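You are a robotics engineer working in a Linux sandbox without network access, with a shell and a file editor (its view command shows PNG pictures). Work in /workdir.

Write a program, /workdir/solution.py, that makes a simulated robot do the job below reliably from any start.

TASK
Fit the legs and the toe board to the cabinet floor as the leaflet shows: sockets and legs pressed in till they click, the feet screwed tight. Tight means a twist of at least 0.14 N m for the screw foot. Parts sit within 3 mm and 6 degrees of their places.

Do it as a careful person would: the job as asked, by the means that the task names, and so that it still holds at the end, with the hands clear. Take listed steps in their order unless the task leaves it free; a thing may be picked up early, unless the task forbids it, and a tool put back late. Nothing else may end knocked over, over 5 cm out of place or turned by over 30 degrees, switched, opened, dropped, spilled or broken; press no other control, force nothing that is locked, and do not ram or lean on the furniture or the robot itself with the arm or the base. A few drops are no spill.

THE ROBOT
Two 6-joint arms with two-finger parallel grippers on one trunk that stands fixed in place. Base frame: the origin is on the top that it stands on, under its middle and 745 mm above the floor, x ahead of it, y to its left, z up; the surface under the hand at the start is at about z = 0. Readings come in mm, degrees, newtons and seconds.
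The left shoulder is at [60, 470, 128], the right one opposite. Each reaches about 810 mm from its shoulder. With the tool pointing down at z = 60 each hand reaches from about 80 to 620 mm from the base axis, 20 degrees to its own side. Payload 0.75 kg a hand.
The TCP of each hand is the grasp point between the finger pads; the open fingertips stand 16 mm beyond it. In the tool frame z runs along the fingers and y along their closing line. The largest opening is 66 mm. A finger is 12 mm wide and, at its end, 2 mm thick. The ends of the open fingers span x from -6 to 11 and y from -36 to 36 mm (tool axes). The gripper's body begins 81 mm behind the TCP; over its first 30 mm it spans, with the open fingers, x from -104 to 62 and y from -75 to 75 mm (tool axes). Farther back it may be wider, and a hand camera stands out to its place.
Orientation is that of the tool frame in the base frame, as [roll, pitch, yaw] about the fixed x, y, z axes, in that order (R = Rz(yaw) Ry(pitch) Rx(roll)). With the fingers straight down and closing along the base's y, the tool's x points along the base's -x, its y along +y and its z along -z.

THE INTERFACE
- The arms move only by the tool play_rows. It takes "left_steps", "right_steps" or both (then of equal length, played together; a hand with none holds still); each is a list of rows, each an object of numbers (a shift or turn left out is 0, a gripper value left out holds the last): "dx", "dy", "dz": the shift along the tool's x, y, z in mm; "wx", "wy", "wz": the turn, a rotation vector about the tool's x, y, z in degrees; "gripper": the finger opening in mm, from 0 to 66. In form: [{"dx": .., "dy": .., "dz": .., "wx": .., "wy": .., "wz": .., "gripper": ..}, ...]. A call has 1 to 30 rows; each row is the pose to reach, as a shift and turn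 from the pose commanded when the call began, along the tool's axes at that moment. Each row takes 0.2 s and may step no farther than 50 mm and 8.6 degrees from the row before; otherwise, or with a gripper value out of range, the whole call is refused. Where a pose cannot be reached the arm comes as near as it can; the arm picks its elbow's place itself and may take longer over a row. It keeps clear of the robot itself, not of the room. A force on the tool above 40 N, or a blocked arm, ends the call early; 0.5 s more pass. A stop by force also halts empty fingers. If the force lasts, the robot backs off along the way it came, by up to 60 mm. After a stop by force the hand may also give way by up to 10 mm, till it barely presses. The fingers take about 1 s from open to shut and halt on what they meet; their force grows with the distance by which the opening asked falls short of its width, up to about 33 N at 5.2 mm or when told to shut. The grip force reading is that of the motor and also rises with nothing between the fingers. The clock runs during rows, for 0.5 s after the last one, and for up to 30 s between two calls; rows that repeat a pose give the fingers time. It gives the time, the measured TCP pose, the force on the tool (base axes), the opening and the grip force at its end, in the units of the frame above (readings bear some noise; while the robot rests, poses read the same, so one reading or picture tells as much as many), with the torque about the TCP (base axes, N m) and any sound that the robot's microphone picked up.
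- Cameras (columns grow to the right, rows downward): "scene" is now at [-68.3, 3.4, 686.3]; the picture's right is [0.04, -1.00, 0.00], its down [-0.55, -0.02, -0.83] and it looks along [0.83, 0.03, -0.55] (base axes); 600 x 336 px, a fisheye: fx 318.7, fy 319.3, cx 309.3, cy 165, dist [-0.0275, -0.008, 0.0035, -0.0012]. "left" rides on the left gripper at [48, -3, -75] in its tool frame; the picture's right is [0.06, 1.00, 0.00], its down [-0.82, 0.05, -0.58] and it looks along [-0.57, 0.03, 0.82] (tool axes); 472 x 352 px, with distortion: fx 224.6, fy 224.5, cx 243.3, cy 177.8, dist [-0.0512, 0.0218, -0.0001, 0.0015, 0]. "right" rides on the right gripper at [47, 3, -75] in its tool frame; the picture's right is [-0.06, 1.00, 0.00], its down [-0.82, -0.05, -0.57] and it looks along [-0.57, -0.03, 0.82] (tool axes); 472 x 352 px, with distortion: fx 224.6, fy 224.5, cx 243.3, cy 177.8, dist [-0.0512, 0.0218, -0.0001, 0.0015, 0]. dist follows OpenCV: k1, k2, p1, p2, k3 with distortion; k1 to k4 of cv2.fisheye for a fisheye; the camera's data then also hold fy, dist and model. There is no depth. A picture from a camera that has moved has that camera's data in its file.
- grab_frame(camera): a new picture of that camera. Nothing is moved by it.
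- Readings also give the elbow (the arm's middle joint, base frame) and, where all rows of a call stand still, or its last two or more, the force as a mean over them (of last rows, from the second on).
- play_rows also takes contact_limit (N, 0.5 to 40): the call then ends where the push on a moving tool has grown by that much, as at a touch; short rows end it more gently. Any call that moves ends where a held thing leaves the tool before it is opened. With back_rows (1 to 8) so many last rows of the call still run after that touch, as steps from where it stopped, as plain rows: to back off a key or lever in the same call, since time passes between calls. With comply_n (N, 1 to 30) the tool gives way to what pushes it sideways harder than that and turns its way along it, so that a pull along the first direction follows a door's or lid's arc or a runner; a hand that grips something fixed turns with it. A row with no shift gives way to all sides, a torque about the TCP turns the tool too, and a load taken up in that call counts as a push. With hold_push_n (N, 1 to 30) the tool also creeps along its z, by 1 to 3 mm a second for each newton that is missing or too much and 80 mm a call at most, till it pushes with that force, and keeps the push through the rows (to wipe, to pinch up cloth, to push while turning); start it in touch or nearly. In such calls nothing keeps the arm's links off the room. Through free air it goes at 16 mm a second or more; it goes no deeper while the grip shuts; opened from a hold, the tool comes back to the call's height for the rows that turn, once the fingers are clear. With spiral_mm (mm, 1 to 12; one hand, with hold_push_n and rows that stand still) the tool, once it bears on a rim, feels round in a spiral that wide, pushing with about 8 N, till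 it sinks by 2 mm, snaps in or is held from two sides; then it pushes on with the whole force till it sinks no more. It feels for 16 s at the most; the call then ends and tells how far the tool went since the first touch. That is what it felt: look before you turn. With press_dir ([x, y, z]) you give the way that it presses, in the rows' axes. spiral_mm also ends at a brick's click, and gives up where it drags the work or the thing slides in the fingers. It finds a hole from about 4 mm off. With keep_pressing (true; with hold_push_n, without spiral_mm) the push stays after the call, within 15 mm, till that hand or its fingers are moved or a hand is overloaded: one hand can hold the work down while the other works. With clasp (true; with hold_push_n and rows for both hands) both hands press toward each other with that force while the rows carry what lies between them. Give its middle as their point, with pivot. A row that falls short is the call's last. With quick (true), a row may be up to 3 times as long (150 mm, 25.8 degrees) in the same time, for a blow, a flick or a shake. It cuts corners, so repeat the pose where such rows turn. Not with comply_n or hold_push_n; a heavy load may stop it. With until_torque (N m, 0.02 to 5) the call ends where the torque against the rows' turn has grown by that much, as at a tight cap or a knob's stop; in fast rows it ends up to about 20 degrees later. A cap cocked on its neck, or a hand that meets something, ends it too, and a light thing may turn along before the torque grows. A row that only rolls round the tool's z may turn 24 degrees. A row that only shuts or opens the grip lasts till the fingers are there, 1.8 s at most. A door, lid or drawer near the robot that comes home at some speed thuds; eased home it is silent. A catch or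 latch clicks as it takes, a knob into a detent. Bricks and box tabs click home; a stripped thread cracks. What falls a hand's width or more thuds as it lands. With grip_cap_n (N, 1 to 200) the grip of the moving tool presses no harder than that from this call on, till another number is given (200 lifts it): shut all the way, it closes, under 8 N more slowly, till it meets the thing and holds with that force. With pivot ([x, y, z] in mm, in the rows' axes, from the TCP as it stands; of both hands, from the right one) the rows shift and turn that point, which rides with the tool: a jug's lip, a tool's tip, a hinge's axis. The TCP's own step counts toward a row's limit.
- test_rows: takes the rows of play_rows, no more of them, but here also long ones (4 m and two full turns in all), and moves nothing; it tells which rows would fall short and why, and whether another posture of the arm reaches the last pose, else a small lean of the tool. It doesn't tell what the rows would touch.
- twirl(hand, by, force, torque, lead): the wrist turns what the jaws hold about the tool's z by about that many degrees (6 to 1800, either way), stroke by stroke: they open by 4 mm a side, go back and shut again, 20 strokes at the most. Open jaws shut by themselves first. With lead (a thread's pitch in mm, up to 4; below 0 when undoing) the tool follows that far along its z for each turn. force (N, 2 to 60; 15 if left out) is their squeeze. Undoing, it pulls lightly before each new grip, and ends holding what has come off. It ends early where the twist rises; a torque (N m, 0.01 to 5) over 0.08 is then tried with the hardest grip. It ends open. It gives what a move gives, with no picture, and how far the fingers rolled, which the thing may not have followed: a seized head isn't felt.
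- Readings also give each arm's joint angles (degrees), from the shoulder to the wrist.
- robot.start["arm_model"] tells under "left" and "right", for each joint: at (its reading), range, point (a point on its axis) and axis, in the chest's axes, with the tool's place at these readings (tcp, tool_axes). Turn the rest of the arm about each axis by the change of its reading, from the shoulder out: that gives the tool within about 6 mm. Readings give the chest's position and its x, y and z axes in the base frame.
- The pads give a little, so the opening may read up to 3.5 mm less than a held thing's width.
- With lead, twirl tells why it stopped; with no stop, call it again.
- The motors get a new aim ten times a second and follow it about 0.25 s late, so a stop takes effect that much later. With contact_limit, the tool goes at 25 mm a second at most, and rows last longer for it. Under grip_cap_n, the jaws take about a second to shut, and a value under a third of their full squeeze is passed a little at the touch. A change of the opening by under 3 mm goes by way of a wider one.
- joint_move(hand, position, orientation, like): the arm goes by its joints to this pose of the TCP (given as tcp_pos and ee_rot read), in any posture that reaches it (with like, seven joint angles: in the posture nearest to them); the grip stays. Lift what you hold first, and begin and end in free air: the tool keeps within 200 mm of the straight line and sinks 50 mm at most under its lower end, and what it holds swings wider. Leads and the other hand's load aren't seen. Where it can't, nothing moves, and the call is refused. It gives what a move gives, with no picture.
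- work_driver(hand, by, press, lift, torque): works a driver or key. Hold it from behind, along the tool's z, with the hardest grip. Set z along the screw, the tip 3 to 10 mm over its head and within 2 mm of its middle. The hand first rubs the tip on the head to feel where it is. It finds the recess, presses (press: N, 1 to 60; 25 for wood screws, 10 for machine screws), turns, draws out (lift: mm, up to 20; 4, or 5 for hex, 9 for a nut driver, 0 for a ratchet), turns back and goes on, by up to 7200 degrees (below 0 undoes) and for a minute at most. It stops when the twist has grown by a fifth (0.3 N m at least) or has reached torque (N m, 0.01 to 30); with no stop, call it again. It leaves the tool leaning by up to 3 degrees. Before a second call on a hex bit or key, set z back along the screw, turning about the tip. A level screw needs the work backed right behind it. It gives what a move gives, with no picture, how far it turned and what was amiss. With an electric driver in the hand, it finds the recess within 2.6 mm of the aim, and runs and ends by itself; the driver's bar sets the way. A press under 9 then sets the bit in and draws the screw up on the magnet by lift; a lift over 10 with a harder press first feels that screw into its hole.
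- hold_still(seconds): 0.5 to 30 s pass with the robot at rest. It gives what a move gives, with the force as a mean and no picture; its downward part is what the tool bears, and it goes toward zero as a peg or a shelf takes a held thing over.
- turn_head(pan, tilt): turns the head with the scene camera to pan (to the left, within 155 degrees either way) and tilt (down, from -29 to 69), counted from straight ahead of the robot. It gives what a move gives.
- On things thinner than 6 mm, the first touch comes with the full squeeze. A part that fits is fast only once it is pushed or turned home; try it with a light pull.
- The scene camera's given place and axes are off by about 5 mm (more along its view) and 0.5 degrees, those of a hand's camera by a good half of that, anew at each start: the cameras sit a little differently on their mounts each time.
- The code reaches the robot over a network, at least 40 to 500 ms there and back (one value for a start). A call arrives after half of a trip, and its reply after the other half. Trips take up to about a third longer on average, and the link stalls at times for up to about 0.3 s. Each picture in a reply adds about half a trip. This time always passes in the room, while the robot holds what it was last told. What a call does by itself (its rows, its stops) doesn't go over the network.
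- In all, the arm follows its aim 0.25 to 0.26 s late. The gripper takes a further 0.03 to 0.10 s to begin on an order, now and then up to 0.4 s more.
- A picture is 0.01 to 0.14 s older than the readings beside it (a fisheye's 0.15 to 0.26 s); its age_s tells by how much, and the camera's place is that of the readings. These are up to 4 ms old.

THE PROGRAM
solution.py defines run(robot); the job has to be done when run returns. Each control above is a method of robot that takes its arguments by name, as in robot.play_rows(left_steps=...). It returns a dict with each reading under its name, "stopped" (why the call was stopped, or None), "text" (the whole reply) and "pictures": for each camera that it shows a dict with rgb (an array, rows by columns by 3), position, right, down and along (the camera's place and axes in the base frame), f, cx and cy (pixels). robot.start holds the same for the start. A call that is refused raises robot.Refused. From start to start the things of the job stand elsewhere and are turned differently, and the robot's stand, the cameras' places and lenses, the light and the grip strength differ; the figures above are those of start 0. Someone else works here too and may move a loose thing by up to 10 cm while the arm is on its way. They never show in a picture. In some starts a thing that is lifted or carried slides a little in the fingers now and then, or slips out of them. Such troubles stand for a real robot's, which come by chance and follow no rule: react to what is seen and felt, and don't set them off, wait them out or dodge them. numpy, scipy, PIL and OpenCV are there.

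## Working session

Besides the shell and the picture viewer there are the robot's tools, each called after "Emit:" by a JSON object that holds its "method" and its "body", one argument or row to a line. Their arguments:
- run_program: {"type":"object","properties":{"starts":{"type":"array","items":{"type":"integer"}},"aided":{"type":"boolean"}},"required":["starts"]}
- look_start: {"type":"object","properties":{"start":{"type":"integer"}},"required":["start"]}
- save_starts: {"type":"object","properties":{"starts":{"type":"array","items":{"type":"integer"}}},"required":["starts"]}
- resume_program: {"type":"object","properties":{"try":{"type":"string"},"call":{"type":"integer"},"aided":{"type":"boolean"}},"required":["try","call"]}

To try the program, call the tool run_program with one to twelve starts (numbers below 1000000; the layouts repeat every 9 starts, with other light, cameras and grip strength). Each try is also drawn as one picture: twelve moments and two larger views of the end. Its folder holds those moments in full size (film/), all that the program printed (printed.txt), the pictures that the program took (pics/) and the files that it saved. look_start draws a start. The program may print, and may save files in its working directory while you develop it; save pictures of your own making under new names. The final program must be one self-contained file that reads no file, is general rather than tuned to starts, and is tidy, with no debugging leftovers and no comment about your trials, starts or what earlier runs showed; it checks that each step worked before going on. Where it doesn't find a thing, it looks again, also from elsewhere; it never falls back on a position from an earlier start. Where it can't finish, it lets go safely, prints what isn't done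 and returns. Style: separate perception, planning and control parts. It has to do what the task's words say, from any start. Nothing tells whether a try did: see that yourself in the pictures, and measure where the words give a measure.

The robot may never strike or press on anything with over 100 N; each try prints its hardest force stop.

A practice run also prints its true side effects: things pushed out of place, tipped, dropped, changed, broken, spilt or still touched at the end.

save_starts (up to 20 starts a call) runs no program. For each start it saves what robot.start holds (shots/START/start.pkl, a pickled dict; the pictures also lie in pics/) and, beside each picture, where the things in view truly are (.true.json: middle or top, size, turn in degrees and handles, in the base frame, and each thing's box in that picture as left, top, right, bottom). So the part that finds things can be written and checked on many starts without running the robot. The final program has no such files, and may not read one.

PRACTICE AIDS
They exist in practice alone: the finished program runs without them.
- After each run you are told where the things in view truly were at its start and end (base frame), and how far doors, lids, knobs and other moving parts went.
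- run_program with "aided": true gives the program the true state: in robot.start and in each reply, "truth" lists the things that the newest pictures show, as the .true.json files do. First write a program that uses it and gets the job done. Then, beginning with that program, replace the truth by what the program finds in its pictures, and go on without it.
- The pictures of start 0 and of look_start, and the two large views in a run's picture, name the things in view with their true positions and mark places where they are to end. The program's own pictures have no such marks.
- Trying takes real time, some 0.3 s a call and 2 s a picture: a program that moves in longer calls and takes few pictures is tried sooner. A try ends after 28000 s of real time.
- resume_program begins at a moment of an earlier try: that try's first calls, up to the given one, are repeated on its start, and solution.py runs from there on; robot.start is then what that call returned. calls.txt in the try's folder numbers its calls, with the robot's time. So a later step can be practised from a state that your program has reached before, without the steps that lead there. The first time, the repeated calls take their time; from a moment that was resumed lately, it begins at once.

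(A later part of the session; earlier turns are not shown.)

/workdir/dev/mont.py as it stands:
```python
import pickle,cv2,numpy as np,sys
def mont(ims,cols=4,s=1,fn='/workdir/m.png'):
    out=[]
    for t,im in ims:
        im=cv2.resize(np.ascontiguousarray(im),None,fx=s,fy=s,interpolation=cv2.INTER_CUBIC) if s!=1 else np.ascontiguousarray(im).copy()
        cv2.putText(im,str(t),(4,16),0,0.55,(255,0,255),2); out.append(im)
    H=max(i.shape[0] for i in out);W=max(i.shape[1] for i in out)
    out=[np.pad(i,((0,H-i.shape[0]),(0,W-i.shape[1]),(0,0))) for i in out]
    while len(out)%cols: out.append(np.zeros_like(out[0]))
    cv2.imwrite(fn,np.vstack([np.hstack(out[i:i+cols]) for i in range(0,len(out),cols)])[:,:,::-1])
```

```bash
cd /workdir && cat src/c_view.py src/d_kit.py
```

```text
# ======================================================================================
# Perception: pictures, and fitting poses to the edges in them
# ======================================================================================

VIVID = 2.0 * np.eye(3) - 1.0 / 3  # counts hue double against brightness, which shade changes more


class View:
    """A picture with its lens. T is the camera's pose; mask marks the pixels that the own fingers hide."""

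    def __init__(self, picture):
        self.rgb = cv2.GaussianBlur(np.asarray(picture["rgb"], np.float32), (0, 0), 0.6)
        self.height, self.width = self.rgb.shape[:2]
        self.K = np.array([[picture["f"], 0, picture["cx"] - 0.5], [0, picture["fy"], picture["cy"] - 0.5], [0, 0, 1.0]])
        self.dist = np.array(picture["dist"], float)
        self.fisheye = picture["model"] == "fisheye"
        axes = np.array([picture["right"], picture["down"], picture["along"]], float).T
        self.T = pose(picture["position"], Rotation.from_matrix(axes).as_matrix())
        self.mask = np.zeros((self.height, self.width), bool)

    def pixels(self, local):
        """Pixels of points given in the camera's frame; those behind it land outside the picture."""
        xy = local[..., :2] / np.maximum(local[..., 2:], 1e-3)
        r2, d = np.minimum((xy ** 2).sum(-1), 6.0), self.dist
        if self.fisheye:
            r = np.sqrt(r2) + 1e-9
            a = np.arctan(r)
            xy = xy * (a * (1 + d[0] * a ** 2 + d[1] * a ** 4 + d[2] * a ** 6 + d[3] * a ** 8) / r)[..., None]
        else:
            x, y = np.clip(xy[..., 0], -3, 3), np.clip(xy[..., 1], -3, 3)
            skew = np.stack([2 * d[2] * x * y + d[3] * (r2 + 2 * x * x), d[2] * (r2 + 2 * y * y) + 2 * d[3] * x * y], -1)
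            xy = xy * (1 + d[0] * r2 + d[1] * r2 ** 2 + d[4] * r2 ** 3)[..., None] + skew
        return np.clip(xy * np.diag(self.K)[:2] + self.K[:2, 2], -1e4, 1e4)

    def project(self, points):
        return self.pixels(apply(inverse(self.T), points))

    def rays(self, uv):
        undistort = cv2.fisheye.undistortPoints if self.fisheye else cv2.undistortPoints
        xy = undistort(np.asarray(uv, float).reshape(-1, 1, 2), self.K, self.dist).reshape(-1, 2)
        return unit(np.c_[xy, np.ones(len(xy))]) @ self.T[:3, :3].T

    def on_plane(self, uv, z):
        rays = self.rays(uv)
        return self.T[:3, 3] + rays * ((z - self.T[2, 3]) / rays[:, 2:])

    def shows(self, uv, margin=3):
        u, v = uv[..., 0], uv[..., 1]
        inside = (u >= margin) & (v >= margin) & (u <= self.width - 1 - margin) & (v <= self.height - 1 - margin)
        return inside & ~self.mask[np.where(inside, v + 0.5, 0).astype(int), np.where(inside, u + 0.5, 0).astype(int)]

    def sample(self, uv):
        """Colours at an array of pixels of any shape."""
        flat = np.asarray(uv, np.float32).reshape(-1, 2)
        grid = np.resize(flat, (len(flat) // 1024 + 1, 1024, 2))
        colours = cv2.remap(self.rgb, grid[..., 0], grid[..., 1], cv2.INTER_LINEAR, borderMode=cv2.BORDER_REPLICATE)
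        return colours.reshape(-1, 3)[:len(flat)].reshape(uv.shape[:-1] + (3,))


class Edges:
    """Points on the visible edges of things, with the change of colour that is expected across each."""

    SPACING = 4.5

    def __init__(self, view, things, wanted=None):
        eye, step = view.T[:3, 3], self.SPACING / view.K[0, 0]
        local, tangents, owner = [np.zeros((0, 3))], [np.zeros((0, 3))], [np.zeros(0, int)]
        for number, thing in enumerate(things):
            if thing.kind != "backdrop" and (wanted is None or thing in wanted):
                own_eye = apply(inverse(thing.T), eye)
                for solid, at in thing.shape.solids:
                    p, t = solid.edges(own_eye - at, step)
                    local.append(p + at), tangents.append(t), owner.append(np.full(len(p), number))
        self.things = things
        self.local, self.tangent, self.owner = np.vstack(local), np.vstack(tangents), np.concatenate(owner)
        self.contrast = np.zeros((len(self.owner), 3))
        self.keep(view.shows(view.project(self.points())))
        if len(self.owner):
            offset = self.points() - eye
            self.keep(cast(things, eye, unit(offset))[0] > np.linalg.norm(offset, axis=1) - 0.7)
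        if len(self.owner):
            uv, normal = self.in_picture(view)
            sides = []
            for side in (1.2, -1.2):
                _, colour, index = cast(things, eye, view.rays(uv + side * normal))
                sides.append(np.where(index[:, None] < 0, np.nan, colour))
            dark = np.fmin(sides[0].max(1), sides[1].max(1)) < 60
            room = np.where(dark[:, None], 130.0, np.fmin(*sides))
            self.contrast = np.nan_to_num(np.where(np.isnan(sides[0]), room, sides[0])
                                          - np.where(np.isnan(sides[1]), room, sides[1])) @ VIVID
            self.keep(np.linalg.norm(self.contrast, axis=1) > 35)

    def keep(self, chosen):
        self.local, self.tangent = self.local[chosen], self.tangent[chosen]
        self.owner, self.contrast = self.owner[chosen], self.contrast[chosen]

    def points(self, local=None):
        poses = np.array([thing.T for thing in self.things])[self.owner]
        return np.einsum("nij,nj->ni", poses[:, :3, :3], self.local if local is None else local) + poses[:, :3, 3]

    def in_picture(self, view):
        """The points' pixels, and unit normals to the edges there."""
        uv = view.project(self.points())
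        along = unit(view.project(self.points(self.local + 0.05 * self.tangent)) - uv)
        return uv, np.c_[-along[:, 1], along[:, 0]]

    def strength(self, view, uv, normal, chosen=slice(None)):
        """How well the picture's change of colour at uv (... x points x 2) agrees with the expected one, 0 to 1."""
        change = (view.sample(uv + normal) - view.sample(uv - normal)) @ VIVID
        size = np.linalg.norm(self.contrast[chosen], axis=1)
        agree = np.maximum((change * self.contrast[chosen]).sum(-1) / size, 0)
        agree *= (agree / (np.linalg.norm(change, axis=-1) + 1e-6)) ** 2
        return agree / (agree + 8 + 0.15 * size) * view.shows(uv, 1)

    def seek(self, view, reach):
        """For each point the offset along its normal to the likeliest edge within reach, and a weight for it."""
        uv, normal = self.in_picture(view)
        offsets = np.arange(-reach - 1, reach + 1.01, 0.5)
        s = self.strength(view, uv + offsets[:, None, None] * normal, normal)
        peak = (s[1:-1] >= s[:-2]) & (s[1:-1] > s[2:]) & (s[:-2] > 0) & (s[2:] > 0)
        best = (peak * s[1:-1] * np.exp(-0.5 * (offsets[1:-1, None] / (0.8 * reach + 0.5)) ** 2)).argmax(0)
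        n = np.arange(len(uv))
        before, top, after = s[best, n], s[best + 1, n], s[best + 2, n]
        fine = 0.25 * (before - after) / np.minimum(before - 2 * top + after, -1e-6)
        weight = peak[best, n] * np.clip((top - 0.15) / 0.35, 0, 1)
        return uv, normal, offsets[best + 1] + np.clip(fine, -0.5, 0.5), weight


class Fit:
    """Moves the camera and the free things, each within its doubt, till the model's edges lie on the picture's."""

    PIXEL_NOISE = 1.6

    def __init__(self, view, things, camera_cov=None, free=(), wanted=None, pivot=None):
        self.view, self.things, self.free, self.wanted = view, things, list(free), wanted
        self.pivot = view.T[:3, 3].copy() if pivot is None else pivot
        self.rig = inverse(pose(self.pivot)) @ view.T
        self.priors = [pose(self.pivot)] + [thing.T for thing in self.free]
        self.cov = np.diag(np.concatenate([np.zeros(6)] + [thing.doubt ** 2 for thing in self.free]) + 1e-12)
        if camera_cov is not None:
            self.cov[:6, :6] += camera_cov
        self.prior_info = np.linalg.inv(self.cov)
        self.info = np.zeros_like(self.cov)
        self.state = np.zeros(len(self.cov))
        self.edges, self.matched = None, None

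    def put(self, state):
        self.state = state
        self.view.T = nudged(self.priors[0], state[:6]) @ self.rig
        for k, thing in enumerate(self.free, 1):
            thing.T = nudged(self.priors[k], state[6 * k:6 * k + 6])

    def slopes(self, uv, normal):
        """How far each edge point moves along its normal for a change of each unknown."""
        points = self.edges.points()
        push = np.stack([((self.view.project(points + 0.02 * axis) - uv) * normal).sum(1) / 0.02 for axis in np.eye(3)], 1)
        J = np.zeros((len(uv), len(self.state)))
        J[:, :6] = -np.c_[push, np.cross(points - self.pivot - self.state[:3], push)]
        for k, thing in enumerate(self.free, 1):
            own = self.edges.owner == self.things.index(thing)
            J[own, 6 * k:6 * k + 6] = np.c_[push[own], np.cross(points[own] - thing.p, push[own])]
        return J

    def refine(self, reaches):
        for reach in reaches:
            uv, normal, offset, weight = self.edges.seek(self.view, reach)
            J, change, scale = self.slopes(uv, normal), np.zeros(len(self.state)), 0.45 + 0.22 * reach
            for scale in (2.5 * scale, 1.5 * scale, scale, scale):
                w = weight / (1 + ((offset - J @ change) / scale) ** 2) ** 2 / max(self.PIXEL_NOISE, 1.5 * scale) ** 2
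                self.info = J.T @ (J * w[:, None])
                change = np.linalg.solve(self.info + self.prior_info, J.T @ (w * offset) - self.prior_info @ self.state)
            self.matched = weight * (np.abs(offset - J @ change) < 1.1)
            self.put(self.state + change)

    def scout(self, count):
        """The best of many states drawn within the doubts, best first."""
        uv, normal = self.edges.in_picture(self.view)
        chosen = np.linspace(0, len(uv) - 1, min(len(uv), 220)).astype(int)
        J = self.slopes(uv, normal)[chosen]
        offsets = np.arange(-60.0, 61.0)
        table = self.edges.strength(self.view, uv[chosen] + offsets[:, None, None] * normal[chosen], normal[chosen], chosen)
        table = cv2.GaussianBlur(cv2.dilate(table.astype(np.float32), np.ones((3, 1))), (1, 0), sigmaX=1, sigmaY=1.5)
        random, root = np.random.default_rng(0), np.linalg.cholesky(self.cov)
        draws = random.normal(size=(count, len(root))) * random.uniform(0.3, 1.3, (count, 1))
        for width in (0.35, 0.2, 0.1, 0.05):
            moves = np.clip(draws @ root.T @ J.T + 60.5, 0, 120).astype(int)
            score = table[moves, np.arange(len(chosen))].mean(1) - 0.002 * (draws ** 2).sum(1)
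            best = draws[np.argsort(-score)[:count // 25]]
            draws = np.repeat(best, 25, 0) + random.normal(size=(25 * len(best), len(root))) * width
        picks = [best[0]]
        for draw in best[1:]:
            if len(picks) < 3 and all(np.abs(J @ root @ (draw - pick)).mean() > 2 for pick in picks):
                picks.append(draw)
        return [self.state + root @ pick for pick in picks]

    def solve(self, draws=0):
        self.edges = Edges(self.view, self.things, self.wanted)
        self.matched = np.zeros(len(self.edges.owner))
        if len(self.matched) < 8:
            return self
        first, results = self.edges, []
        for start in [self.state] + (self.scout(draws) if draws else []):
            self.put(start)
            self.edges = first
            self.refine((6, 4, 3))
            results.append((self.matched.mean() - 0.002 * self.state @ self.prior_info @ self.state, self.state))
        self.put(max(results, key=lambda result: result[0])[1])
        self.edges = Edges(self.view, self.things, self.wanted)
        self.matched = np.zeros(len(self.edges.owner))
        if len(self.matched) >= 8:
            self.refine((3, 2, 1.5))
            self.cov = np.linalg.inv(self.info + self.prior_info)
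        return self

    def support(self, thing=None):
        """The share of expected edge points that were found, and their number."""
        own = self.matched if thing is None else self.matched[self.edges.owner == self.things.index(thing)]
        return (own.mean() if len(own) else 0.0), len(own)

    def doubt_of(self, thing):
        k = 6 + 6 * self.free.index(thing)
        return np.sqrt(np.diag(self.cov)[k:k + 6])




# ======================================================================================
# Perception: the shapes of the kit, of its jig and of the fingers
# ======================================================================================

SOCKET_HEIGHT, FLANGE, PEG = 25.0, 3.0, 12.0
LEG_HEIGHT, HEAD, STEM = 68.0, 14.0, 19.0
RING, CHANNEL_X, CHANNEL_FLOOR, CHANNEL_DROP = 12.0, -44.0, -23.0, 26.0
BOARD_HEIGHT, PANEL_THICKNESS = 80.0, 18.0

# The origin of a part lies on its axis, in the face that it rests on once it is fitted.
SHAPES = {
    "socket": Shape(Lathe([(0, -PEG, "black"), (7, -PEG, "black"), (7, 0, "black"), (26, 0, "black"),
                           (26, FLANGE, "black"), (20.5, FLANGE, "black"), (20.5, SOCKET_HEIGHT, "black"),
                           (16.7, SOCKET_HEIGHT, "cavity"), (16.7, FLANGE, "cavity"), (0, FLANGE, "cavity")])),
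    "leg": Shape(Lathe([(0, 0, "steel"), (16, 0, "steel"), (16, 61, "brass"), (16.4, 61, "brass"),
                        (16.4, LEG_HEIGHT, "brass"), (12.5, LEG_HEIGHT, "cavity"), (12.5, 30, "cavity"),
                        (0, 30, "cavity")])),
    "foot": Shape(Lathe([(0, -STEM, "black"), (11, -STEM, "black"), (11, 0, "black"), (23.4, 0, "black"),
                         (23.4, 11, "black"), (21, HEAD, "black"), (16, HEAD, "pad"), (0, HEAD, "pad")])),
    "clip": Shape(Lathe([(16.75, 0, "white"), (21.5, 0, "white"), (21.5, RING, "white"), (16.75, RING, "white"),
                         (16.75, 0, "white")]),
                  Block((-34, -8, 0), (-19, 8, RING), "white"),
                  Block((-37.3, -15, -CHANNEL_DROP), (-34, 15, RING), "white"),
                  Block((-53.5, -15, -CHANNEL_DROP), (-50.7, 15, RING), "white"),
                  Block((-50.7, -15, -CHANNEL_DROP), (-37.3, 15, CHANNEL_FLOOR), "white")),
    "board": Shape(Block((-152.5, -6, 0), (152.5, 6, BOARD_HEIGHT), "white")),
}

# The panel's origin is the middle of its top; its -x side bears the blue label.
HOLES = [(-45.0, 105.0), (-45.0, -105.0), (85.0, 105.0), (85.0, -105.0)]
LABEL_X, LABEL_LENGTH = -111.0, 200.0
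MAT_TOP, BENCH_TOP = -PANEL_THICKNESS, -30.0
PANEL = Shape(Block((-125, -152.5, MAT_TOP), (125, 152.5, 0), "birch"),
              Block((LABEL_X - 9, -LABEL_LENGTH / 2, 0), (LABEL_X + 9, LABEL_LENGTH / 2, 0.05), "blue"),
              Block((-125.01, -152.5, MAT_TOP), (-125, 152.5, 0), "white"),
              *[(Lathe([(7.4, 0.05, "bore"), (0, 0.05, "bore")]), (x, y, 0)) for x, y in HOLES])
POST = Lathe([(19.5, MAT_TOP, "beech"), (19.5, 8, "beech"), (15.5, 8, "beech"), (15.5, 13, "beech"), (0, 13, "beech")])
JIG = {
    "mat": Shape(Block((-166, -399.5, BENCH_TOP), (167, 399.5, MAT_TOP), "mat")),
    "stops": Shape(*[Block((x * 134, y * 153, MAT_TOP), (x * 91, y * 163, -8), "beech") for x in (-1, 1) for y in (-1, 1)],
                   *[Block((-134, y * 153, MAT_TOP), (-125.7, y * 118, -8), "beech") for y in (-1, 1)]),
    "tray": Shape(Block((0, -335, MAT_TOP), (145, -190, -4), "beech")),
    "rack": Shape(Block((-140, 268, MAT_TOP), (140, 308, 2), "beech")),
    "posts": Shape((POST, (-65, -220, 0)), (POST, (-65, -305, 0))),
    "holders": Shape(*[Block((x * 122, 365 + y * 6.5, MAT_TOP), (x * 98, 365 + y * 16, -4), "beech")
                       for x in (-1, 1) for y in (-1, 1)]),
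    "backdrop": Shape(Block((-450, -650, BENCH_TOP - 20), (210, 530, BENCH_TOP), "bench")),
}

# One finger as the hand camera sees it, in tool axes with y counted from the pad. Its first four sides are true edges.
FINGER = np.array([(-19.8, 5.15, -34.4), (-1.5, 0, 16), (8.4, 0, 16), (8.4, 2.1, 16), (16, 18.3, -21.4), (22, 22, -34),
                   (26, 30, -40), (26, 70, -40), (-40, 70, -70), (-32, 7, -70)])


def finger_lines(opening, sides, count=12):
    """Points along the first sides of both fingers' outlines, in tool axes, and the sides' directions."""
    ends = FINGER + [0, opening / 2, 0]
    runs = (np.roll(ends, -1, 0) - ends)[sides]
    points = ends[sides, None] + (np.arange(count)[:, None] + 0.5) / count * runs[:, None]
    runs = np.broadcast_to(unit(runs)[:, None], points.shape)
    return [(points.reshape(-1, 3) * [1, y, 1], runs.reshape(-1, 3) * [y, 1, y]) for y in (1, -1)]


def mask_fingers(view, mount, opening):
    mask = np.zeros(view.mask.shape, np.uint8)
    for points, _ in finger_lines(opening, slice(None)):
        cv2.fillPoly(mask, [np.round(view.pixels(apply(inverse(mount), points))).astype(np.int32)], 1)
    view.mask = cv2.dilate(mask, np.ones((7, 7), np.uint8)) > 0


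def fit_mount(views, mount):
    """The hand camera's pose on the tool, from the fingers' edges in (view, opening) pairs."""
    prior, state = np.diag(spread(3.0, 0.3) ** -2), np.zeros(6)
    for reach in (24, 16, 10, 6, 3, 2):
        rows, misses, offsets = [], [], np.arange(-reach, reach + 0.1, 0.25)
        for view, opening in views:
            points, runs = map(np.vstack, zip(*finger_lines(opening, [0, 1, 3])))
            def project(p, twist=state):
                return view.pixels(apply(inverse(nudged(mount, twist)), p))
            uv = project(points)
            along = unit(project(points + 0.05 * runs) - uv)
            normal = np.c_[along[:, 1], -along[:, 0]]
            inner, outer = (view.sample(uv + (offsets[:, None, None] + d) * normal).mean(-1) for d in (-1, 1))
            rise = (outer - inner) * (inner < 130)
            good = (rise.max(0) > 14) & (rise.argmax(0) % (len(offsets) - 1) > 0)
            rows.append(np.stack([((project(points, state + d) - uv) * normal).sum(1) / 1e-4 for d in 1e-4 * np.eye(6)], 1)[good])
            misses.append(offsets[rise.argmax(0)][good])
        J, miss, change = np.vstack(rows), np.concatenate(misses), np.zeros(6)
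        for scale in (reach, reach / 2, reach / 4, reach / 4):
            weight = 0.5 / (1 + ((miss - J @ change) / scale) ** 2) ** 2
            change = np.linalg.solve(J.T @ (J * weight[:, None]) + prior, J.T @ (weight * miss) - prior @ state)
        state = state + change
    return nudged(mount, state)
```

```bash
cd /workdir && cat src/f_kin.py src/h_arm.py
```

```text
# ======================================================================================
# Planning: an arm's kinematics, as read and as the hand camera shows them to be
# ======================================================================================

JOINTS = [0, 1, 3, 4, 5, 6]
LEVER = np.array([1, 1, 1, 200, 200, 200.0])  # weighs turns against shifts


def dot(a, b):
    return (a * b).sum(-1)


def mix(a, b, angle):
    return a * np.cos(angle)[..., None] + b * np.sin(angle)[..., None]


class Chain:
    """Waist, shoulder, elbow and a ball wrist. Joint angles and poses may come in arrays.

    errors holds the joints' offsets, a twist of the tool and a twist of the shoulder; cov is their covariance.
    """

    FIRST_DOUBT = np.r_[np.radians([1.5, 0.7, 0.7, 3.5, 3.5, 3.5]), spread(3.5, 1.0), spread(8, 0.6)]
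    DRIFT = np.r_[np.zeros(6), spread(0.2, 0.12), spread(0.5, 0.0)]

    def __init__(self, start, hand):
        model = start["arm_model"][hand]
        shoulder, elbow, wrist = np.array(model["point"])[[1, 3, 5]]
        self.shoulder = shoulder + start["chest position"]
        self.upper, self.fore, self.reach = np.linalg.norm([elbow - shoulder, wrist - elbow, model["tcp"] - wrist], axis=1)
        self.bend = math.radians(model["at"][3]) - math.acos(unit(elbow - shoulder) @ unit(wrist - elbow))
        self.errors, self.cov = np.zeros(18), np.diag(self.FIRST_DOUBT ** 2)

    def links(self, q):
        """The tool's pose as the robot reads it, and each joint's point and axis."""
        waist, lift, fold, twist, pitch, roll = np.moveaxis(q, -1, 0)
        out, side = mix(AHEAD, LEFT, -waist), mix(LEFT, AHEAD, waist)
        fore, under = mix(UP, out, lift + fold), mix(out, -UP, lift + fold)
        elbow = self.shoulder + self.upper * mix(UP, out, lift + self.bend)
        wrist = elbow + self.fore * fore
        hinge = mix(side, under, twist)
        z = mix(fore, mix(under, -side, twist), pitch)
        y = mix(hinge, np.cross(hinge, z), roll)
        T = np.zeros(z.shape[:-1] + (4, 4))
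        T[..., :3, :], T[..., 3, 3] = np.stack([np.cross(y, z), y, z, wrist + self.reach * z], -1), 1
        points = np.broadcast_arrays(self.shoulder, self.shoulder, elbow, wrist, wrist, wrist)
        return T, np.stack(points, -2), np.stack(np.broadcast_arrays(-UP, side, side, -fore, hinge, -z), -2)

    def jacobian(self, q):
        T, points, axes = self.links(q)
        return T, np.vstack([np.cross(axes, T[:3, 3] - points).T, axes.T])

    def ends(self):
        base = nudged(pose(self.shoulder), self.errors[12:]) @ pose(-self.shoulder)
        return base, nudged(np.eye(4), self.errors[6:12])

    def tool(self, q):
        """Where the tool truly is at the joint readings q."""
        base, tip = self.ends()
        return base @ self.links(q + self.errors[:6])[0] @ tip

    def solve(self, T):
        """The joint readings, elbow up, at which the tool truly is at T; NaN where it is out of reach."""
        base, tip = self.ends()
        T = inverse(base) @ T @ inverse(tip)
        y, z = T[..., :3, 1], T[..., :3, 2]
        wrist = T[..., :3, 3] - self.reach * z - self.shoulder
        span, waist = np.linalg.norm(wrist, axis=-1), -np.arctan2(wrist[..., 1], wrist[..., 0])
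        with np.errstate(invalid="ignore"):
            fold = self.bend + np.arccos((span ** 2 - self.upper ** 2 - self.fore ** 2) / (2 * self.upper * self.fore))
            rise = np.arccos((span ** 2 + self.upper ** 2 - self.fore ** 2) / (2 * self.upper * span))
        lift = np.arccos(wrist[..., 2] / span) - rise - self.bend
        out, side = mix(AHEAD, LEFT, -waist), mix(LEFT, AHEAD, waist)
        fore, under = mix(UP, out, lift + fold), mix(out, -UP, lift + fold)
        twist, pitch = np.arctan2(-dot(z, side), dot(z, under)), np.arccos(np.clip(dot(z, fore), -1, 1))
        hinge = mix(side, under, twist)
        roll = np.arctan2(dot(y, np.cross(hinge, z)), dot(y, hinge))
        return np.stack([waist, lift, fold, twist, pitch, roll], -1) - self.errors[:6]

    def skeleton(self, q):
        """True places of the shoulder, the upper arm's knee, the elbow and the wrist."""
        q = q + self.errors[:6]
        points = self.links(q)[1][..., :4, :].copy()
        points[..., 1, :] += self.upper * math.cos(self.bend) * mix(UP, mix(AHEAD, LEFT, -q[..., 0]), q[..., 1])
        return apply(self.ends()[0], points)

    def slopes(self, q):
        T, J = self.jacobian(q + self.errors[:6])
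        base = np.eye(6)
        base[:3, 3:] = np.cross(np.eye(3), T[:3, 3] - self.shoulder).T
        return np.hstack([J, np.kron(np.eye(2), T[:3, :3]), base])

    def tool_cov(self, q):
        H = self.slopes(q)
        return H @ self.cov @ H.T

    def drift(self, distance):
        self.cov += np.diag(self.DRIFT ** 2) * np.clip(distance / 150, 0.1, 1.0)

    def learn(self, q, T, cov):
        """Takes in a fitted tool pose with its covariance; the fit began from tool(q) and tool_cov(q)."""
        before = self.tool_cov(q)
        gain = self.cov @ self.slopes(q).T @ np.linalg.inv(before)
        for _ in range(3):
            self.errors += gain @ gap(T, self.tool(q))
        self.cov -= gain @ (before - cov) @ gain.T

    def weight_torques(self, q):
        """About what gravity asks of each joint, in N m."""
        T, points, axes = self.links(q)
        elbow, wrist = points[2], points[4]
        middles = np.array([(self.shoulder + elbow) / 2, (2 * elbow + wrist) / 3, (elbow + 5 * wrist) / 6, T[:3, 3] - 115 * T[:3, 2]])
        masses = np.array([0.58, 0.36, 0.29, 0.65]) * (np.array([2, 3, 4, 6]) > np.arange(6)[:, None])
        arms = (masses[..., None] * (middles - points[:, None])).sum(1)
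        return dot(np.cross(arms, -9.81e-3 * UP), axes)




# ======================================================================================
# Control: one arm
# ======================================================================================

OPEN = 66.0


class Arm:
    """Moves an arm to true poses. aim holds the commanded joint angles, which lead the read ones (q) by sag and friction."""

    SAG = np.radians([0.22, 0.2, 0.22, 0.9, 0.45, 0.9])  # per N m
    PLAY = np.radians([0.085, 0.115, 0.1, 0.13, 0.18, 0.08])
    PLAY_UNDER_LOAD = np.radians([0, 0.1, 0.08, 0, 0, 0])  # per N m

    def __init__(self, robot, hand):
        self.robot, self.hand = robot, hand
        self.chain = Chain(robot.start, hand)
        self.take(robot.start)
        self.aim = self.q.copy()
        self.bias = np.zeros((2, 6))
        self.heading = np.zeros(6, int)
        self.read_mount = inverse(self.read_pose) @ View(robot.start["pictures"][hand]).T
        self.mount = self.read_mount.copy()
        self.seen_at = None
        self.in_step = False

    @property
    def T(self):
        return self.chain.tool(self.q)

    def take(self, reply):
        hand = self.hand
        self.reply = reply
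        self.opening, self.squeeze = reply[hand + "_grip_width"], reply[hand + "_gripper_force"]
        self.force = np.array(reply[hand + "_wrist_force"])
        self.read_pose = pose(reply[hand + "_tcp_pos"], Rotation.from_euler("xyz", reply[hand + "_ee_rot"], degrees=True).as_matrix())
        self.q = self.sharpened(np.radians(reply[hand + "_joint angles"])[JOINTS], self.read_pose)

    def sharpened(self, q, T):
        """The rounded joint readings q, brought into line with the read pose T."""
        now, J = self.chain.jacobian(q)
        J = J * LEVER[:, None]
        return q + np.linalg.solve(J.T @ J + 900 * np.eye(6), J.T @ (gap(T, now) * LEVER))

    def lag(self, q, heading):
        """Reading minus command for joints that come to rest at q; heading is 1 for those that rose, else 0."""
        load = self.chain.weight_torques(q)
        play = self.PLAY + self.PLAY_UNDER_LOAD * np.abs(load)
        return self.SAG * load + (1 - 2 * heading) * play + self.bias[heading, np.arange(6)]

    def send(self, aims, grip=None, **options):
        """Plays commanded joint angles as rows."""
        for first in range(0, len(aims), 30):
            origin, rows = inverse(self.chain.links(self.aim)[0]), []
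            for aim in aims[first:first + 30]:
                step = origin @ self.chain.links(aim)[0]
                values = np.r_[step[:3, 3], np.degrees(rot_log(step[:3, :3]))].round(4).tolist()
                rows.append(dict(zip(("dx", "dy", "dz", "wx", "wy", "wz"), values)))
                if grip is not None:
                    rows[-1]["gripper"] = float(grip)
            self.take(self.robot.play_rows(**{self.hand + "_steps": rows}, **options))
            self.aim = aims[first + len(rows) - 1].copy()
            if self.reply["stopped"]:
                self.aim, self.in_step = self.q.copy(), False
                return False
        return True

    def follow(self, path, grip=None, rest=1, free=True):
        """Takes the joints through the readings in path; in free air it also learns how they lag."""
        aims, expected = [self.aim], self.q
        for q in path:
            moving = np.abs(q - expected) > 3e-4
            self.heading = np.where(moving, q > expected, self.heading).astype(int)
            aims.append(np.where(moving, q - self.lag(q, self.heading), aims[-1]))
            expected = np.where(moving, q, expected)
        moved = np.abs(path[-1] - self.q) > 0.02
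        done = self.send(self.paced(aims) + aims[-1:] * rest, grip)
        if done and free:
            self.bias[self.heading, np.arange(6)] += 0.15 * moved * np.clip(self.q - path[-1], -0.01, 0.01)
        return done

    def paced(self, aims):
        """The commands after the first, with more between them where a row would be too long."""
        rows = []
        for a, b in zip(aims, aims[1:]):
            step = gap(self.chain.links(b)[0], self.chain.links(a)[0])
            count = 1 + int(max(np.linalg.norm(step[:3]) / 45, np.linalg.norm(step[3:]) / math.radians(7.8)))
            rows += [a + (b - a) * (i + 1) / count for i in range(count)]
        return rows

    def straight(self, goal, stride=25.0):
        """Joint readings along a straight line from the tool to the goal."""
        T, path = self.T, [self.q]
        twist = gap(goal, T)
        count = 1 + int(max(np.linalg.norm(twist[:3]), 230 * np.linalg.norm(twist[3:])) / stride)
        for i in range(count):
            path.append(self.chain.solve(nudged(T, twist * (i + 1) / count), path[-1]))
            if path[-1] is None:
                raise Trouble(f"the {self.hand} arm cannot reach {goal[:3, 3].round()}")
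        return path[1:]

    def glide(self, goal, stride=25.0, **options):
        return self.follow(self.straight(goal, stride), **options)

    def yielding(self, q, force):
        """How much the commands must lead the readings for the tool to push with a force."""
        return self.SAG * (self.chain.jacobian(q)[1][:3].T @ force) / 1000

    def grip(self, opening, **options):
        return self.send([self.aim] * 2, opening, **options)

    def resync(self):
        """Commands the pose where the arm rests, so that the command is known."""
        T = self.chain.links(self.q)[0]
        self.aim, self.in_step = self.q.copy(), True
        angles = Rotation.from_matrix(T[:3, :3]).as_euler("xyz", degrees=True)
        like = np.insert(np.degrees(self.q), 2, 0.0)
        self.take(self.robot.joint_move(hand=self.hand, position=T[:3, 3].tolist(), orientation=angles.tolist(), like=like.tolist()))

    def picture(self):
        """A picture of the hand camera, placed where the kinematics put it."""
        view = View(self.robot.grab_frame(camera=self.hand)["pictures"][self.hand])
        self.q = self.sharpened(self.q, view.T @ inverse(self.read_mount))
        view.T = self.T @ self.mount
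        mask_fingers(view, self.mount, self.opening)
        return view

    def set_mount(self, mount):
        """Takes a better mount of the camera, and keeps the camera where it was known to be."""
        tip = self.chain.ends()[1] @ self.mount @ inverse(mount)
        self.chain.errors[6:12], self.mount = gap(tip, np.eye(4)), mount

    def look(self, things, free=(), draws=0):
        """Fits a new picture to the things. A good fit also corrects the kinematics."""
        view, T = self.picture(), self.T
        self.chain.drift(1e3 if self.seen_at is None else np.linalg.norm(gap(T, self.seen_at) * LEVER))
        self.seen_at = T
        fit = Fit(view, things, self.chain.tool_cov(self.q), free, pivot=T[:3, 3]).solve(draws)
        if fit.support()[0] > 0.4:
            self.chain.learn(self.q, view.T @ inverse(self.mount), fit.cov[:6, :6])
        return fit
```

```bash
cd /workdir && cat dev/harness.py dev/xlib.py dev/lib.py dev/v2.py
```

```text
# ---- development harness ----
import pickle as _pk, os as _os, sys as _sys, traceback as _tb, time as _tm
np.set_printoptions(precision=2, suppress=True, linewidth=220)
class Rec:
    def __init__(s, robot):
        s._r = robot; s.start = robot.start; s.Refused = robot.Refused; s.log = []; s.n = 0; s.truth = None
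    def __getattr__(s, name):
        if name.startswith('_'): raise AttributeError(name)
        f = getattr(s._r, name)
        def call(**k):
            s.n += 1
            r = f(**k)
            if 'truth' in r and r['truth']: s.truth = r['truth']
            s.log.append((s.n, name, k, {a: b for a, b in r.items() if a != 'text' or name != 'play_rows' or r['stopped'] or 'ound' in b or len(k) > 1}))
            return r
        return call
    def __getstate__(s): return {}
class _P(_pk.Pickler):
    def persistent_id(s, o):
        if isinstance(o, Rec): return 'robot'
        if isinstance(o, type) and globals().get(o.__name__) is o and o.__name__ not in ('Rotation',): return 'class:' + o.__name__
        for tab in ('SHAPES', 'JIG'):
            for k, v in globals()[tab].items():
                if o is v: return tab + ':' + k
        if o is PANEL: return 'class:PANEL'
class _U(_pk.Unpickler):
    def persistent_load(s, i):
        if i == 'robot': return s.robot
        a, b = i.split(':')
        return globals()[b] if a == 'class' else globals()[a][b]
def checkpoint(robot, obj, tag=''):
    print('CHECKPOINT', robot.n, tag)
    with open(f'state_{robot.n}.pkl', 'wb') as f: _P(f).dump((robot.n, obj))
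def restore(robot, fn):
    with open(fn, 'rb') as f:
        u = _U(f); u.robot = robot; robot.n, obj = u.load()
    return obj
def draw(v, fit, s=2, gam=0.8):
    im = cv2.resize((255 * (np.clip(v.rgb, 0, 255) / 255) ** gam).astype(np.uint8), None, fx=s, fy=s, interpolation=cv2.INTER_CUBIC)
    cs, _ = cv2.findContours(cv2.resize(v.mask.astype(np.uint8), None, fx=s, fy=s), cv2.RETR_LIST, cv2.CHAIN_APPROX_SIMPLE); cv2.drawContours(im, cs, -1, (0, 255, 255), 1)
    for f in (fit if isinstance(fit, list) else [fit]):
        if f is None or f.edges is None or len(f.edges.owner) == 0: continue
        uv, n = f.edges.in_picture(f.view)
        for p, m in zip(uv, f.matched):
            cv2.circle(im, tuple(int(c) for c in np.round(((p + 0.5) * s - 0.5) * 16)), 20, (0, 255, 0) if m > 0.3 else (255, 0, 0), -1, cv2.LINE_AA, 4)
    return np.ascontiguousarray(im[::-1, ::-1]) if not v.fisheye else im
def shot(robot, fit, tag=''):
    cv2.imwrite(f'fit_{robot.n:04d}{tag}.jpg', draw(fit.view, fit)[:, :, ::-1], [1, 92])
def tw(t): return np.r_[t[:3], np.degrees(t[3:])].round(2)
def run(robot):
    rec = Rec(robot)
    try:
        main(rec)
    except Exception:
        print(_tb.format_exc())
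    finally:
        with open('log.pkl', 'wb') as f: _pk.dump(rec.log, f)


DOWN = np.diag([-1.0, 1, -1])
def leaning(azimuth, tilt): return rot_z(azimuth) @ rot([0, -tilt, 0]) @ DOWN
def lean(arm, p, tilt, daz=0):
    d = np.asarray(p)[:2] - arm.chain.shoulder[:2]
    return pose(p, leaning(math.atan2(d[1], d[0]) + math.radians(daz), math.radians(tilt)))
def known_world():
    P = pose((520, 70, 30))
    T = [Thing('panel', PANEL, P)] + [Thing(k, s, P) for k, s in JIG.items()]
    T += [Thing('socket', SHAPES['socket'], pose((x, y, 26))) for x in (550, 635) for y in (-150, -235)]
    T += [Thing('leg', SHAPES['leg'], pose((x, 280, 12))) for x in (403, 481, 559, 637)]
    T += [Thing('foot', SHAPES['foot'], pose((x, 358, 34))) for x in (403, 481, 559, 637)]
    T += [Thing('clip', SHAPES['clip'], pose((455, y, 38))) for y in (-150, -235)]
    return T + [Thing('board', SHAPES['board'], pose((520, 435, 12)))]
def swing_to(arm, goal, **k):
    q = arm.chain.solve(goal, arm.q); assert q is not None, goal
    d = gap(goal, arm.T); n = 1 + int(max(np.linalg.norm(d[:3]), 260 * np.linalg.norm(d[3:])) / 35)
    return arm.follow([arm.q + (q - arm.q) * (i + 1) / n for i in range(n)], **k)
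def calibrate(robot, arm, W):
    sg = 1 if arm.hand == 'left' else -1
    arm.resync()
    if arm.T[2, 3] < 255: arm.glide(shifted(arm.T, [0, 0, 260 - arm.T[2, 3]]))
    swing_to(arm, lean(arm, [400, sg * 300, 260], 0))
    P = [([420, -200, 190], 0, 0), ([440, -120, 140], 10, 35), ([520, -120, 140], 35, -30), ([520, -35, 130], 45, 10)] if sg < 0 else \
        [([420, 260, 190], 0, -20), ([440, 175, 160], 0, 50), ([540, 175, 160], 30, -30), ([470, 20, 140], 45, 10)]
    views = []
    for i, (p, t, a) in enumerate(P):
        g = lean(arm, p, t, a); swing_to(arm, g, rest=2); e = gap(arm.T, g)
        f = arm.look(W, draws=3000 if i < 3 else 0); views.append((f.view, arm.opening))
        print(arm.hand, 'servo', tw(e), 'fit', tw(f.state), np.round(f.support(), 2))
        if i in (0, 3):
            arm.set_mount(fit_mount(views, arm.read_mount)); print('  mount', tw(gap(arm.mount, arm.read_mount)))
    shot(robot, f)
def near(W, kind, p): return min((t for t in W if t.kind == kind), key=lambda t: np.linalg.norm(t.p[:2] - p[:2]))
def truth(robot, name, p):
    c = [t for t in (robot.truth or []) if name in t['name']]
    if not c: return None
    t = min(c, key=lambda t: np.linalg.norm(np.array(t['centre'][:2]) - p[:2])); return {k: t[k] for k in t if k not in ('box', 'name')}
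def settle(a, goal, tol=0.7, tz=2.0, n=6, point=np.zeros(3)):
    for i in range(n + 1):
        e = apply(goal, point) - apply(a.T, point)
        if np.hypot(*e[:2]) < tol and abs(e[2]) < tz or i == n: return i, e
        e[2] *= abs(e[2]) > tz / 2
        J = a.chain.jacobian(a.q)[1]
        a.send([a.aim + np.linalg.solve(J.T @ (J * LEVER[:, None] ** 2) + 400 * np.eye(6), J[:3].T @ e)] * 2)
def push(a, F, rows=3, rest=1, **k):
    d = a.yielding(a.q, np.asarray(F, float)); b = a.aim.copy()
    return a.send(a.paced([b + d * i / rows for i in range(rows + 1)]) + [b + d] * rest, **k)
def grasp_pose(a, p, tilt, daz=0):
    """the finger's lowest corner at p"""
    return lean(a, p, tilt, daz) @ pose((-3.5 - 4.9 * min(1, tilt / 25), 0, -16))
def sound(a): return [l for l in a.reply['text'].split('\n') if not l.startswith(('left', 'right', 'chest', 'head', 'time_s', 'truth'))]
def tr(robot, th):
    t = truth(robot, th.kind, th.p); return t and (t['centre'], t['foot_top_z'], t['yaw'], t['tilt'])
def held_look(robot, a, W, th, H, doubt=None, draws=1000):
    th.T = a.T @ H; th.doubt = spread(2, 3) if doubt is None else doubt
    f = a.look(W, free=[th], draws=draws); H2 = inverse(a.T) @ th.T
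    print(f'   [{robot.n}] held', tw(gap(H2, H)), 'sup', np.round(f.support(th), 2), np.round(f.support(), 2), 'at', th.p, 'lean', np.degrees(th.T[:2, 2]), tr(robot, th)); shot(robot, f)
    robot.log.append((robot.n, 'state', {}, dict(hand=a.hand, cam=f.view.T, tool=a.T, mount=a.mount, opening=a.opening, W=[(t.kind, t.T.copy()) for t in W], held=W.index(th))))
    return H2
def seen(robot, a, W, th, doubt=None, tag='seen'):
    th.doubt = spread(2, 3) if doubt is None else doubt
    f = a.look(W, free=[th], draws=1000); shot(robot, f)
    print(f'   [{robot.n}]', tag, th.kind, th.p, 'lean', np.degrees(th.T[:2, 2]), np.round(f.support(th), 2), tr(robot, th))
    robot.log.append((robot.n, 'state', {}, dict(hand=a.hand, cam=f.view.T, tool=a.T, mount=a.mount, opening=a.opening, W=[(t.kind, t.T.copy()) for t in W], held=None)))
def travel(a, goal, z=175, **k):
    def up(T):
        for h in np.arange(z, T[2, 3], -10):
            U = shifted(T, [0, 0, h - T[2, 3]]); q = a.chain.solve(U, a.q)
            if q is not None and q[2] > math.radians(26): return U
        return T
    A, B = up(a.T), up(goal)
    if A[2, 3] > a.T[2, 3] + 3: a.glide(A, 25, rest=0, **k)
    swing_to(a, B, rest=0, **k); a.glide(goal, 20, rest=2, **k)
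def pick(robot, a, W, th, z, tilt, daz=0, lift=30, opening=66, doubt=None, **k):
    g = grasp_pose(a, th.p + [0, 0, z], tilt, daz)
    travel(a, shifted(g, [0, 0, 38]), grip=opening)
    seen(robot, a, W, th, np.r_[2, 2, 0.5, 0, 0, 0.05 * (th.kind == 'clip')] if doubt is None else doubt, 'pre')
    g = grasp_pose(a, th.p + [0, 0, z], tilt, daz)
    a.glide(shifted(g, [0, 0, 2]), 10); print('settle', settle(a, g, 1.2, 1.5, 3))
    H = inverse(a.T) @ th.T
    a.grip(0, **k); print('grip', a.opening, a.squeeze, tw(gap(a.T, g)))
    H = held_look(robot, a, W, th, H)
    a.glide(shifted(a.T, [0, 0, lift]), 8, rest=2, free=False); print('lifted', a.opening, a.force, sound(a))
    return held_look(robot, a, W, th, H)
def over(a, H, p, daz=0):
    """tool pose with the held part upright at p"""
    T = inverse(H); d = np.asarray(p)[:2] - a.chain.shoulder[:2]
    return pose(p, rot_z(math.atan2(d[1], d[0]) + math.radians(daz) - math.atan2(T[1, 1], T[0, 1]) + math.pi / 2)) @ T
def bear(a, goal, F, trim=np.zeros(3), rows=3, rest=1):
    """command for the tool at goal, coming from above, pushing down with F"""
    q = a.chain.solve(shifted(goal, trim), a.q); a.heading = (a.chain.solve(shifted(goal, trim - 5 * UP), q) > q).astype(int)
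    lag = a.lag(q, a.heading); lag[[0, 3, 5]] = a.SAG[[0, 3, 5]] * a.chain.weight_torques(q)[[0, 3, 5]]
    d = q - lag + a.yielding(q, -F * UP) - a.aim; b = a.aim.copy()
    return a.send(a.paced([b + d * i / rows for i in range(rows + 1)]) + [b + d] * rest)
def enter(robot, a, H, seat, entry, tipz, off=(0, 0), daz=0, goal=None):
    """seat: where the part's origin ends; entry: height of the origin above it at first touch"""
    g = over(a, H, seat + [*off, 0], daz) if goal is None else shifted(goal, [*off, 0]); tip = apply(H, [0, 0, tipz])
    a.glide(shifted(g, [0, 0, entry + 3]), 6, free=False); n, e = settle(a, shifted(g, [0, 0, entry + 2.5]), 0.9, 2, 4, tip)
    bear(a, shifted(g, [0, 0, entry - 6]), 2, rows=4)
    p = apply(a.T, tip) - seat - [0, 0, tipz]; print('  enter', off, 'settle', n, e, '->', p, a.force, sound(a))
    return p
def press(robot, a, H, seat, forces=(6, 12, 18, 24, 30, 35), daz=0, goal=None, extra=1):
    g = over(a, H, seat, daz) if goal is None else goal; trim = np.zeros(3); heard = False
    for F in forces:
        ok = bear(a, g, F, trim); e = apply(a.T, [3, 0, 10]) - apply(g, [3, 0, 10]); trim[:2] -= e[:2]
        print('    press', F, e, a.force, a.opening, sound(a))
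        if heard: extra -= 1
        heard |= any('heard' in l for l in sound(a))
        if not ok or heard and extra <= 0: break
    return heard
def unload(a):
    q = a.q.copy(); d = q - a.SAG * a.chain.weight_torques(q) - a.aim; b = a.aim.copy()
    a.send(a.paced([b + d * i / 3 for i in range(4)]) + [b + d])
def release(robot, a, W, th, opening=66, up=40, doubt=None):
    unload(a); T = a.T; a.grip(opening); print('  released', tw(gap(a.T, T)), sound(a)); a.glide(shifted(T, [0, 0, up]), 10, rest=2); seen(robot, a, W, th, doubt, 'after')
    if not a.in_step: a.resync()
import sys,pickle,time,glob
sys.path.insert(0,'/workdir/dev')
for f in sorted(glob.glob('/workdir/src/*.py'))+['/workdir/dev/harness.py','/workdir/dev/xlib.py']:
    exec(compile(open(f).read(),f,'exec'))
from mont import mont
def toolT(r,h): return pose(r[h+'_tcp_pos'],Rotation.from_euler('xyz',r[h+'_ee_rot'],degrees=True).as_matrix())
import sys,glob,cv2
from mont import mont
run=sys.argv[1]; fs=sorted(glob.glob(f'/workdir/runs/{run}/fit_*.jpg'))
if len(sys.argv)>2 and sys.argv[2]!='all': fs=[f for f in fs if int(f.split('fit_')[1][:4]) in eval(sys.argv[2])]
cols=int(sys.argv[3]) if len(sys.argv)>3 else 3
mont([(f.split('fit_')[1][:-4],cv2.imread(f)[:,:,::-1]) for f in fs],cols,min(1,1980/cols/944))
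```

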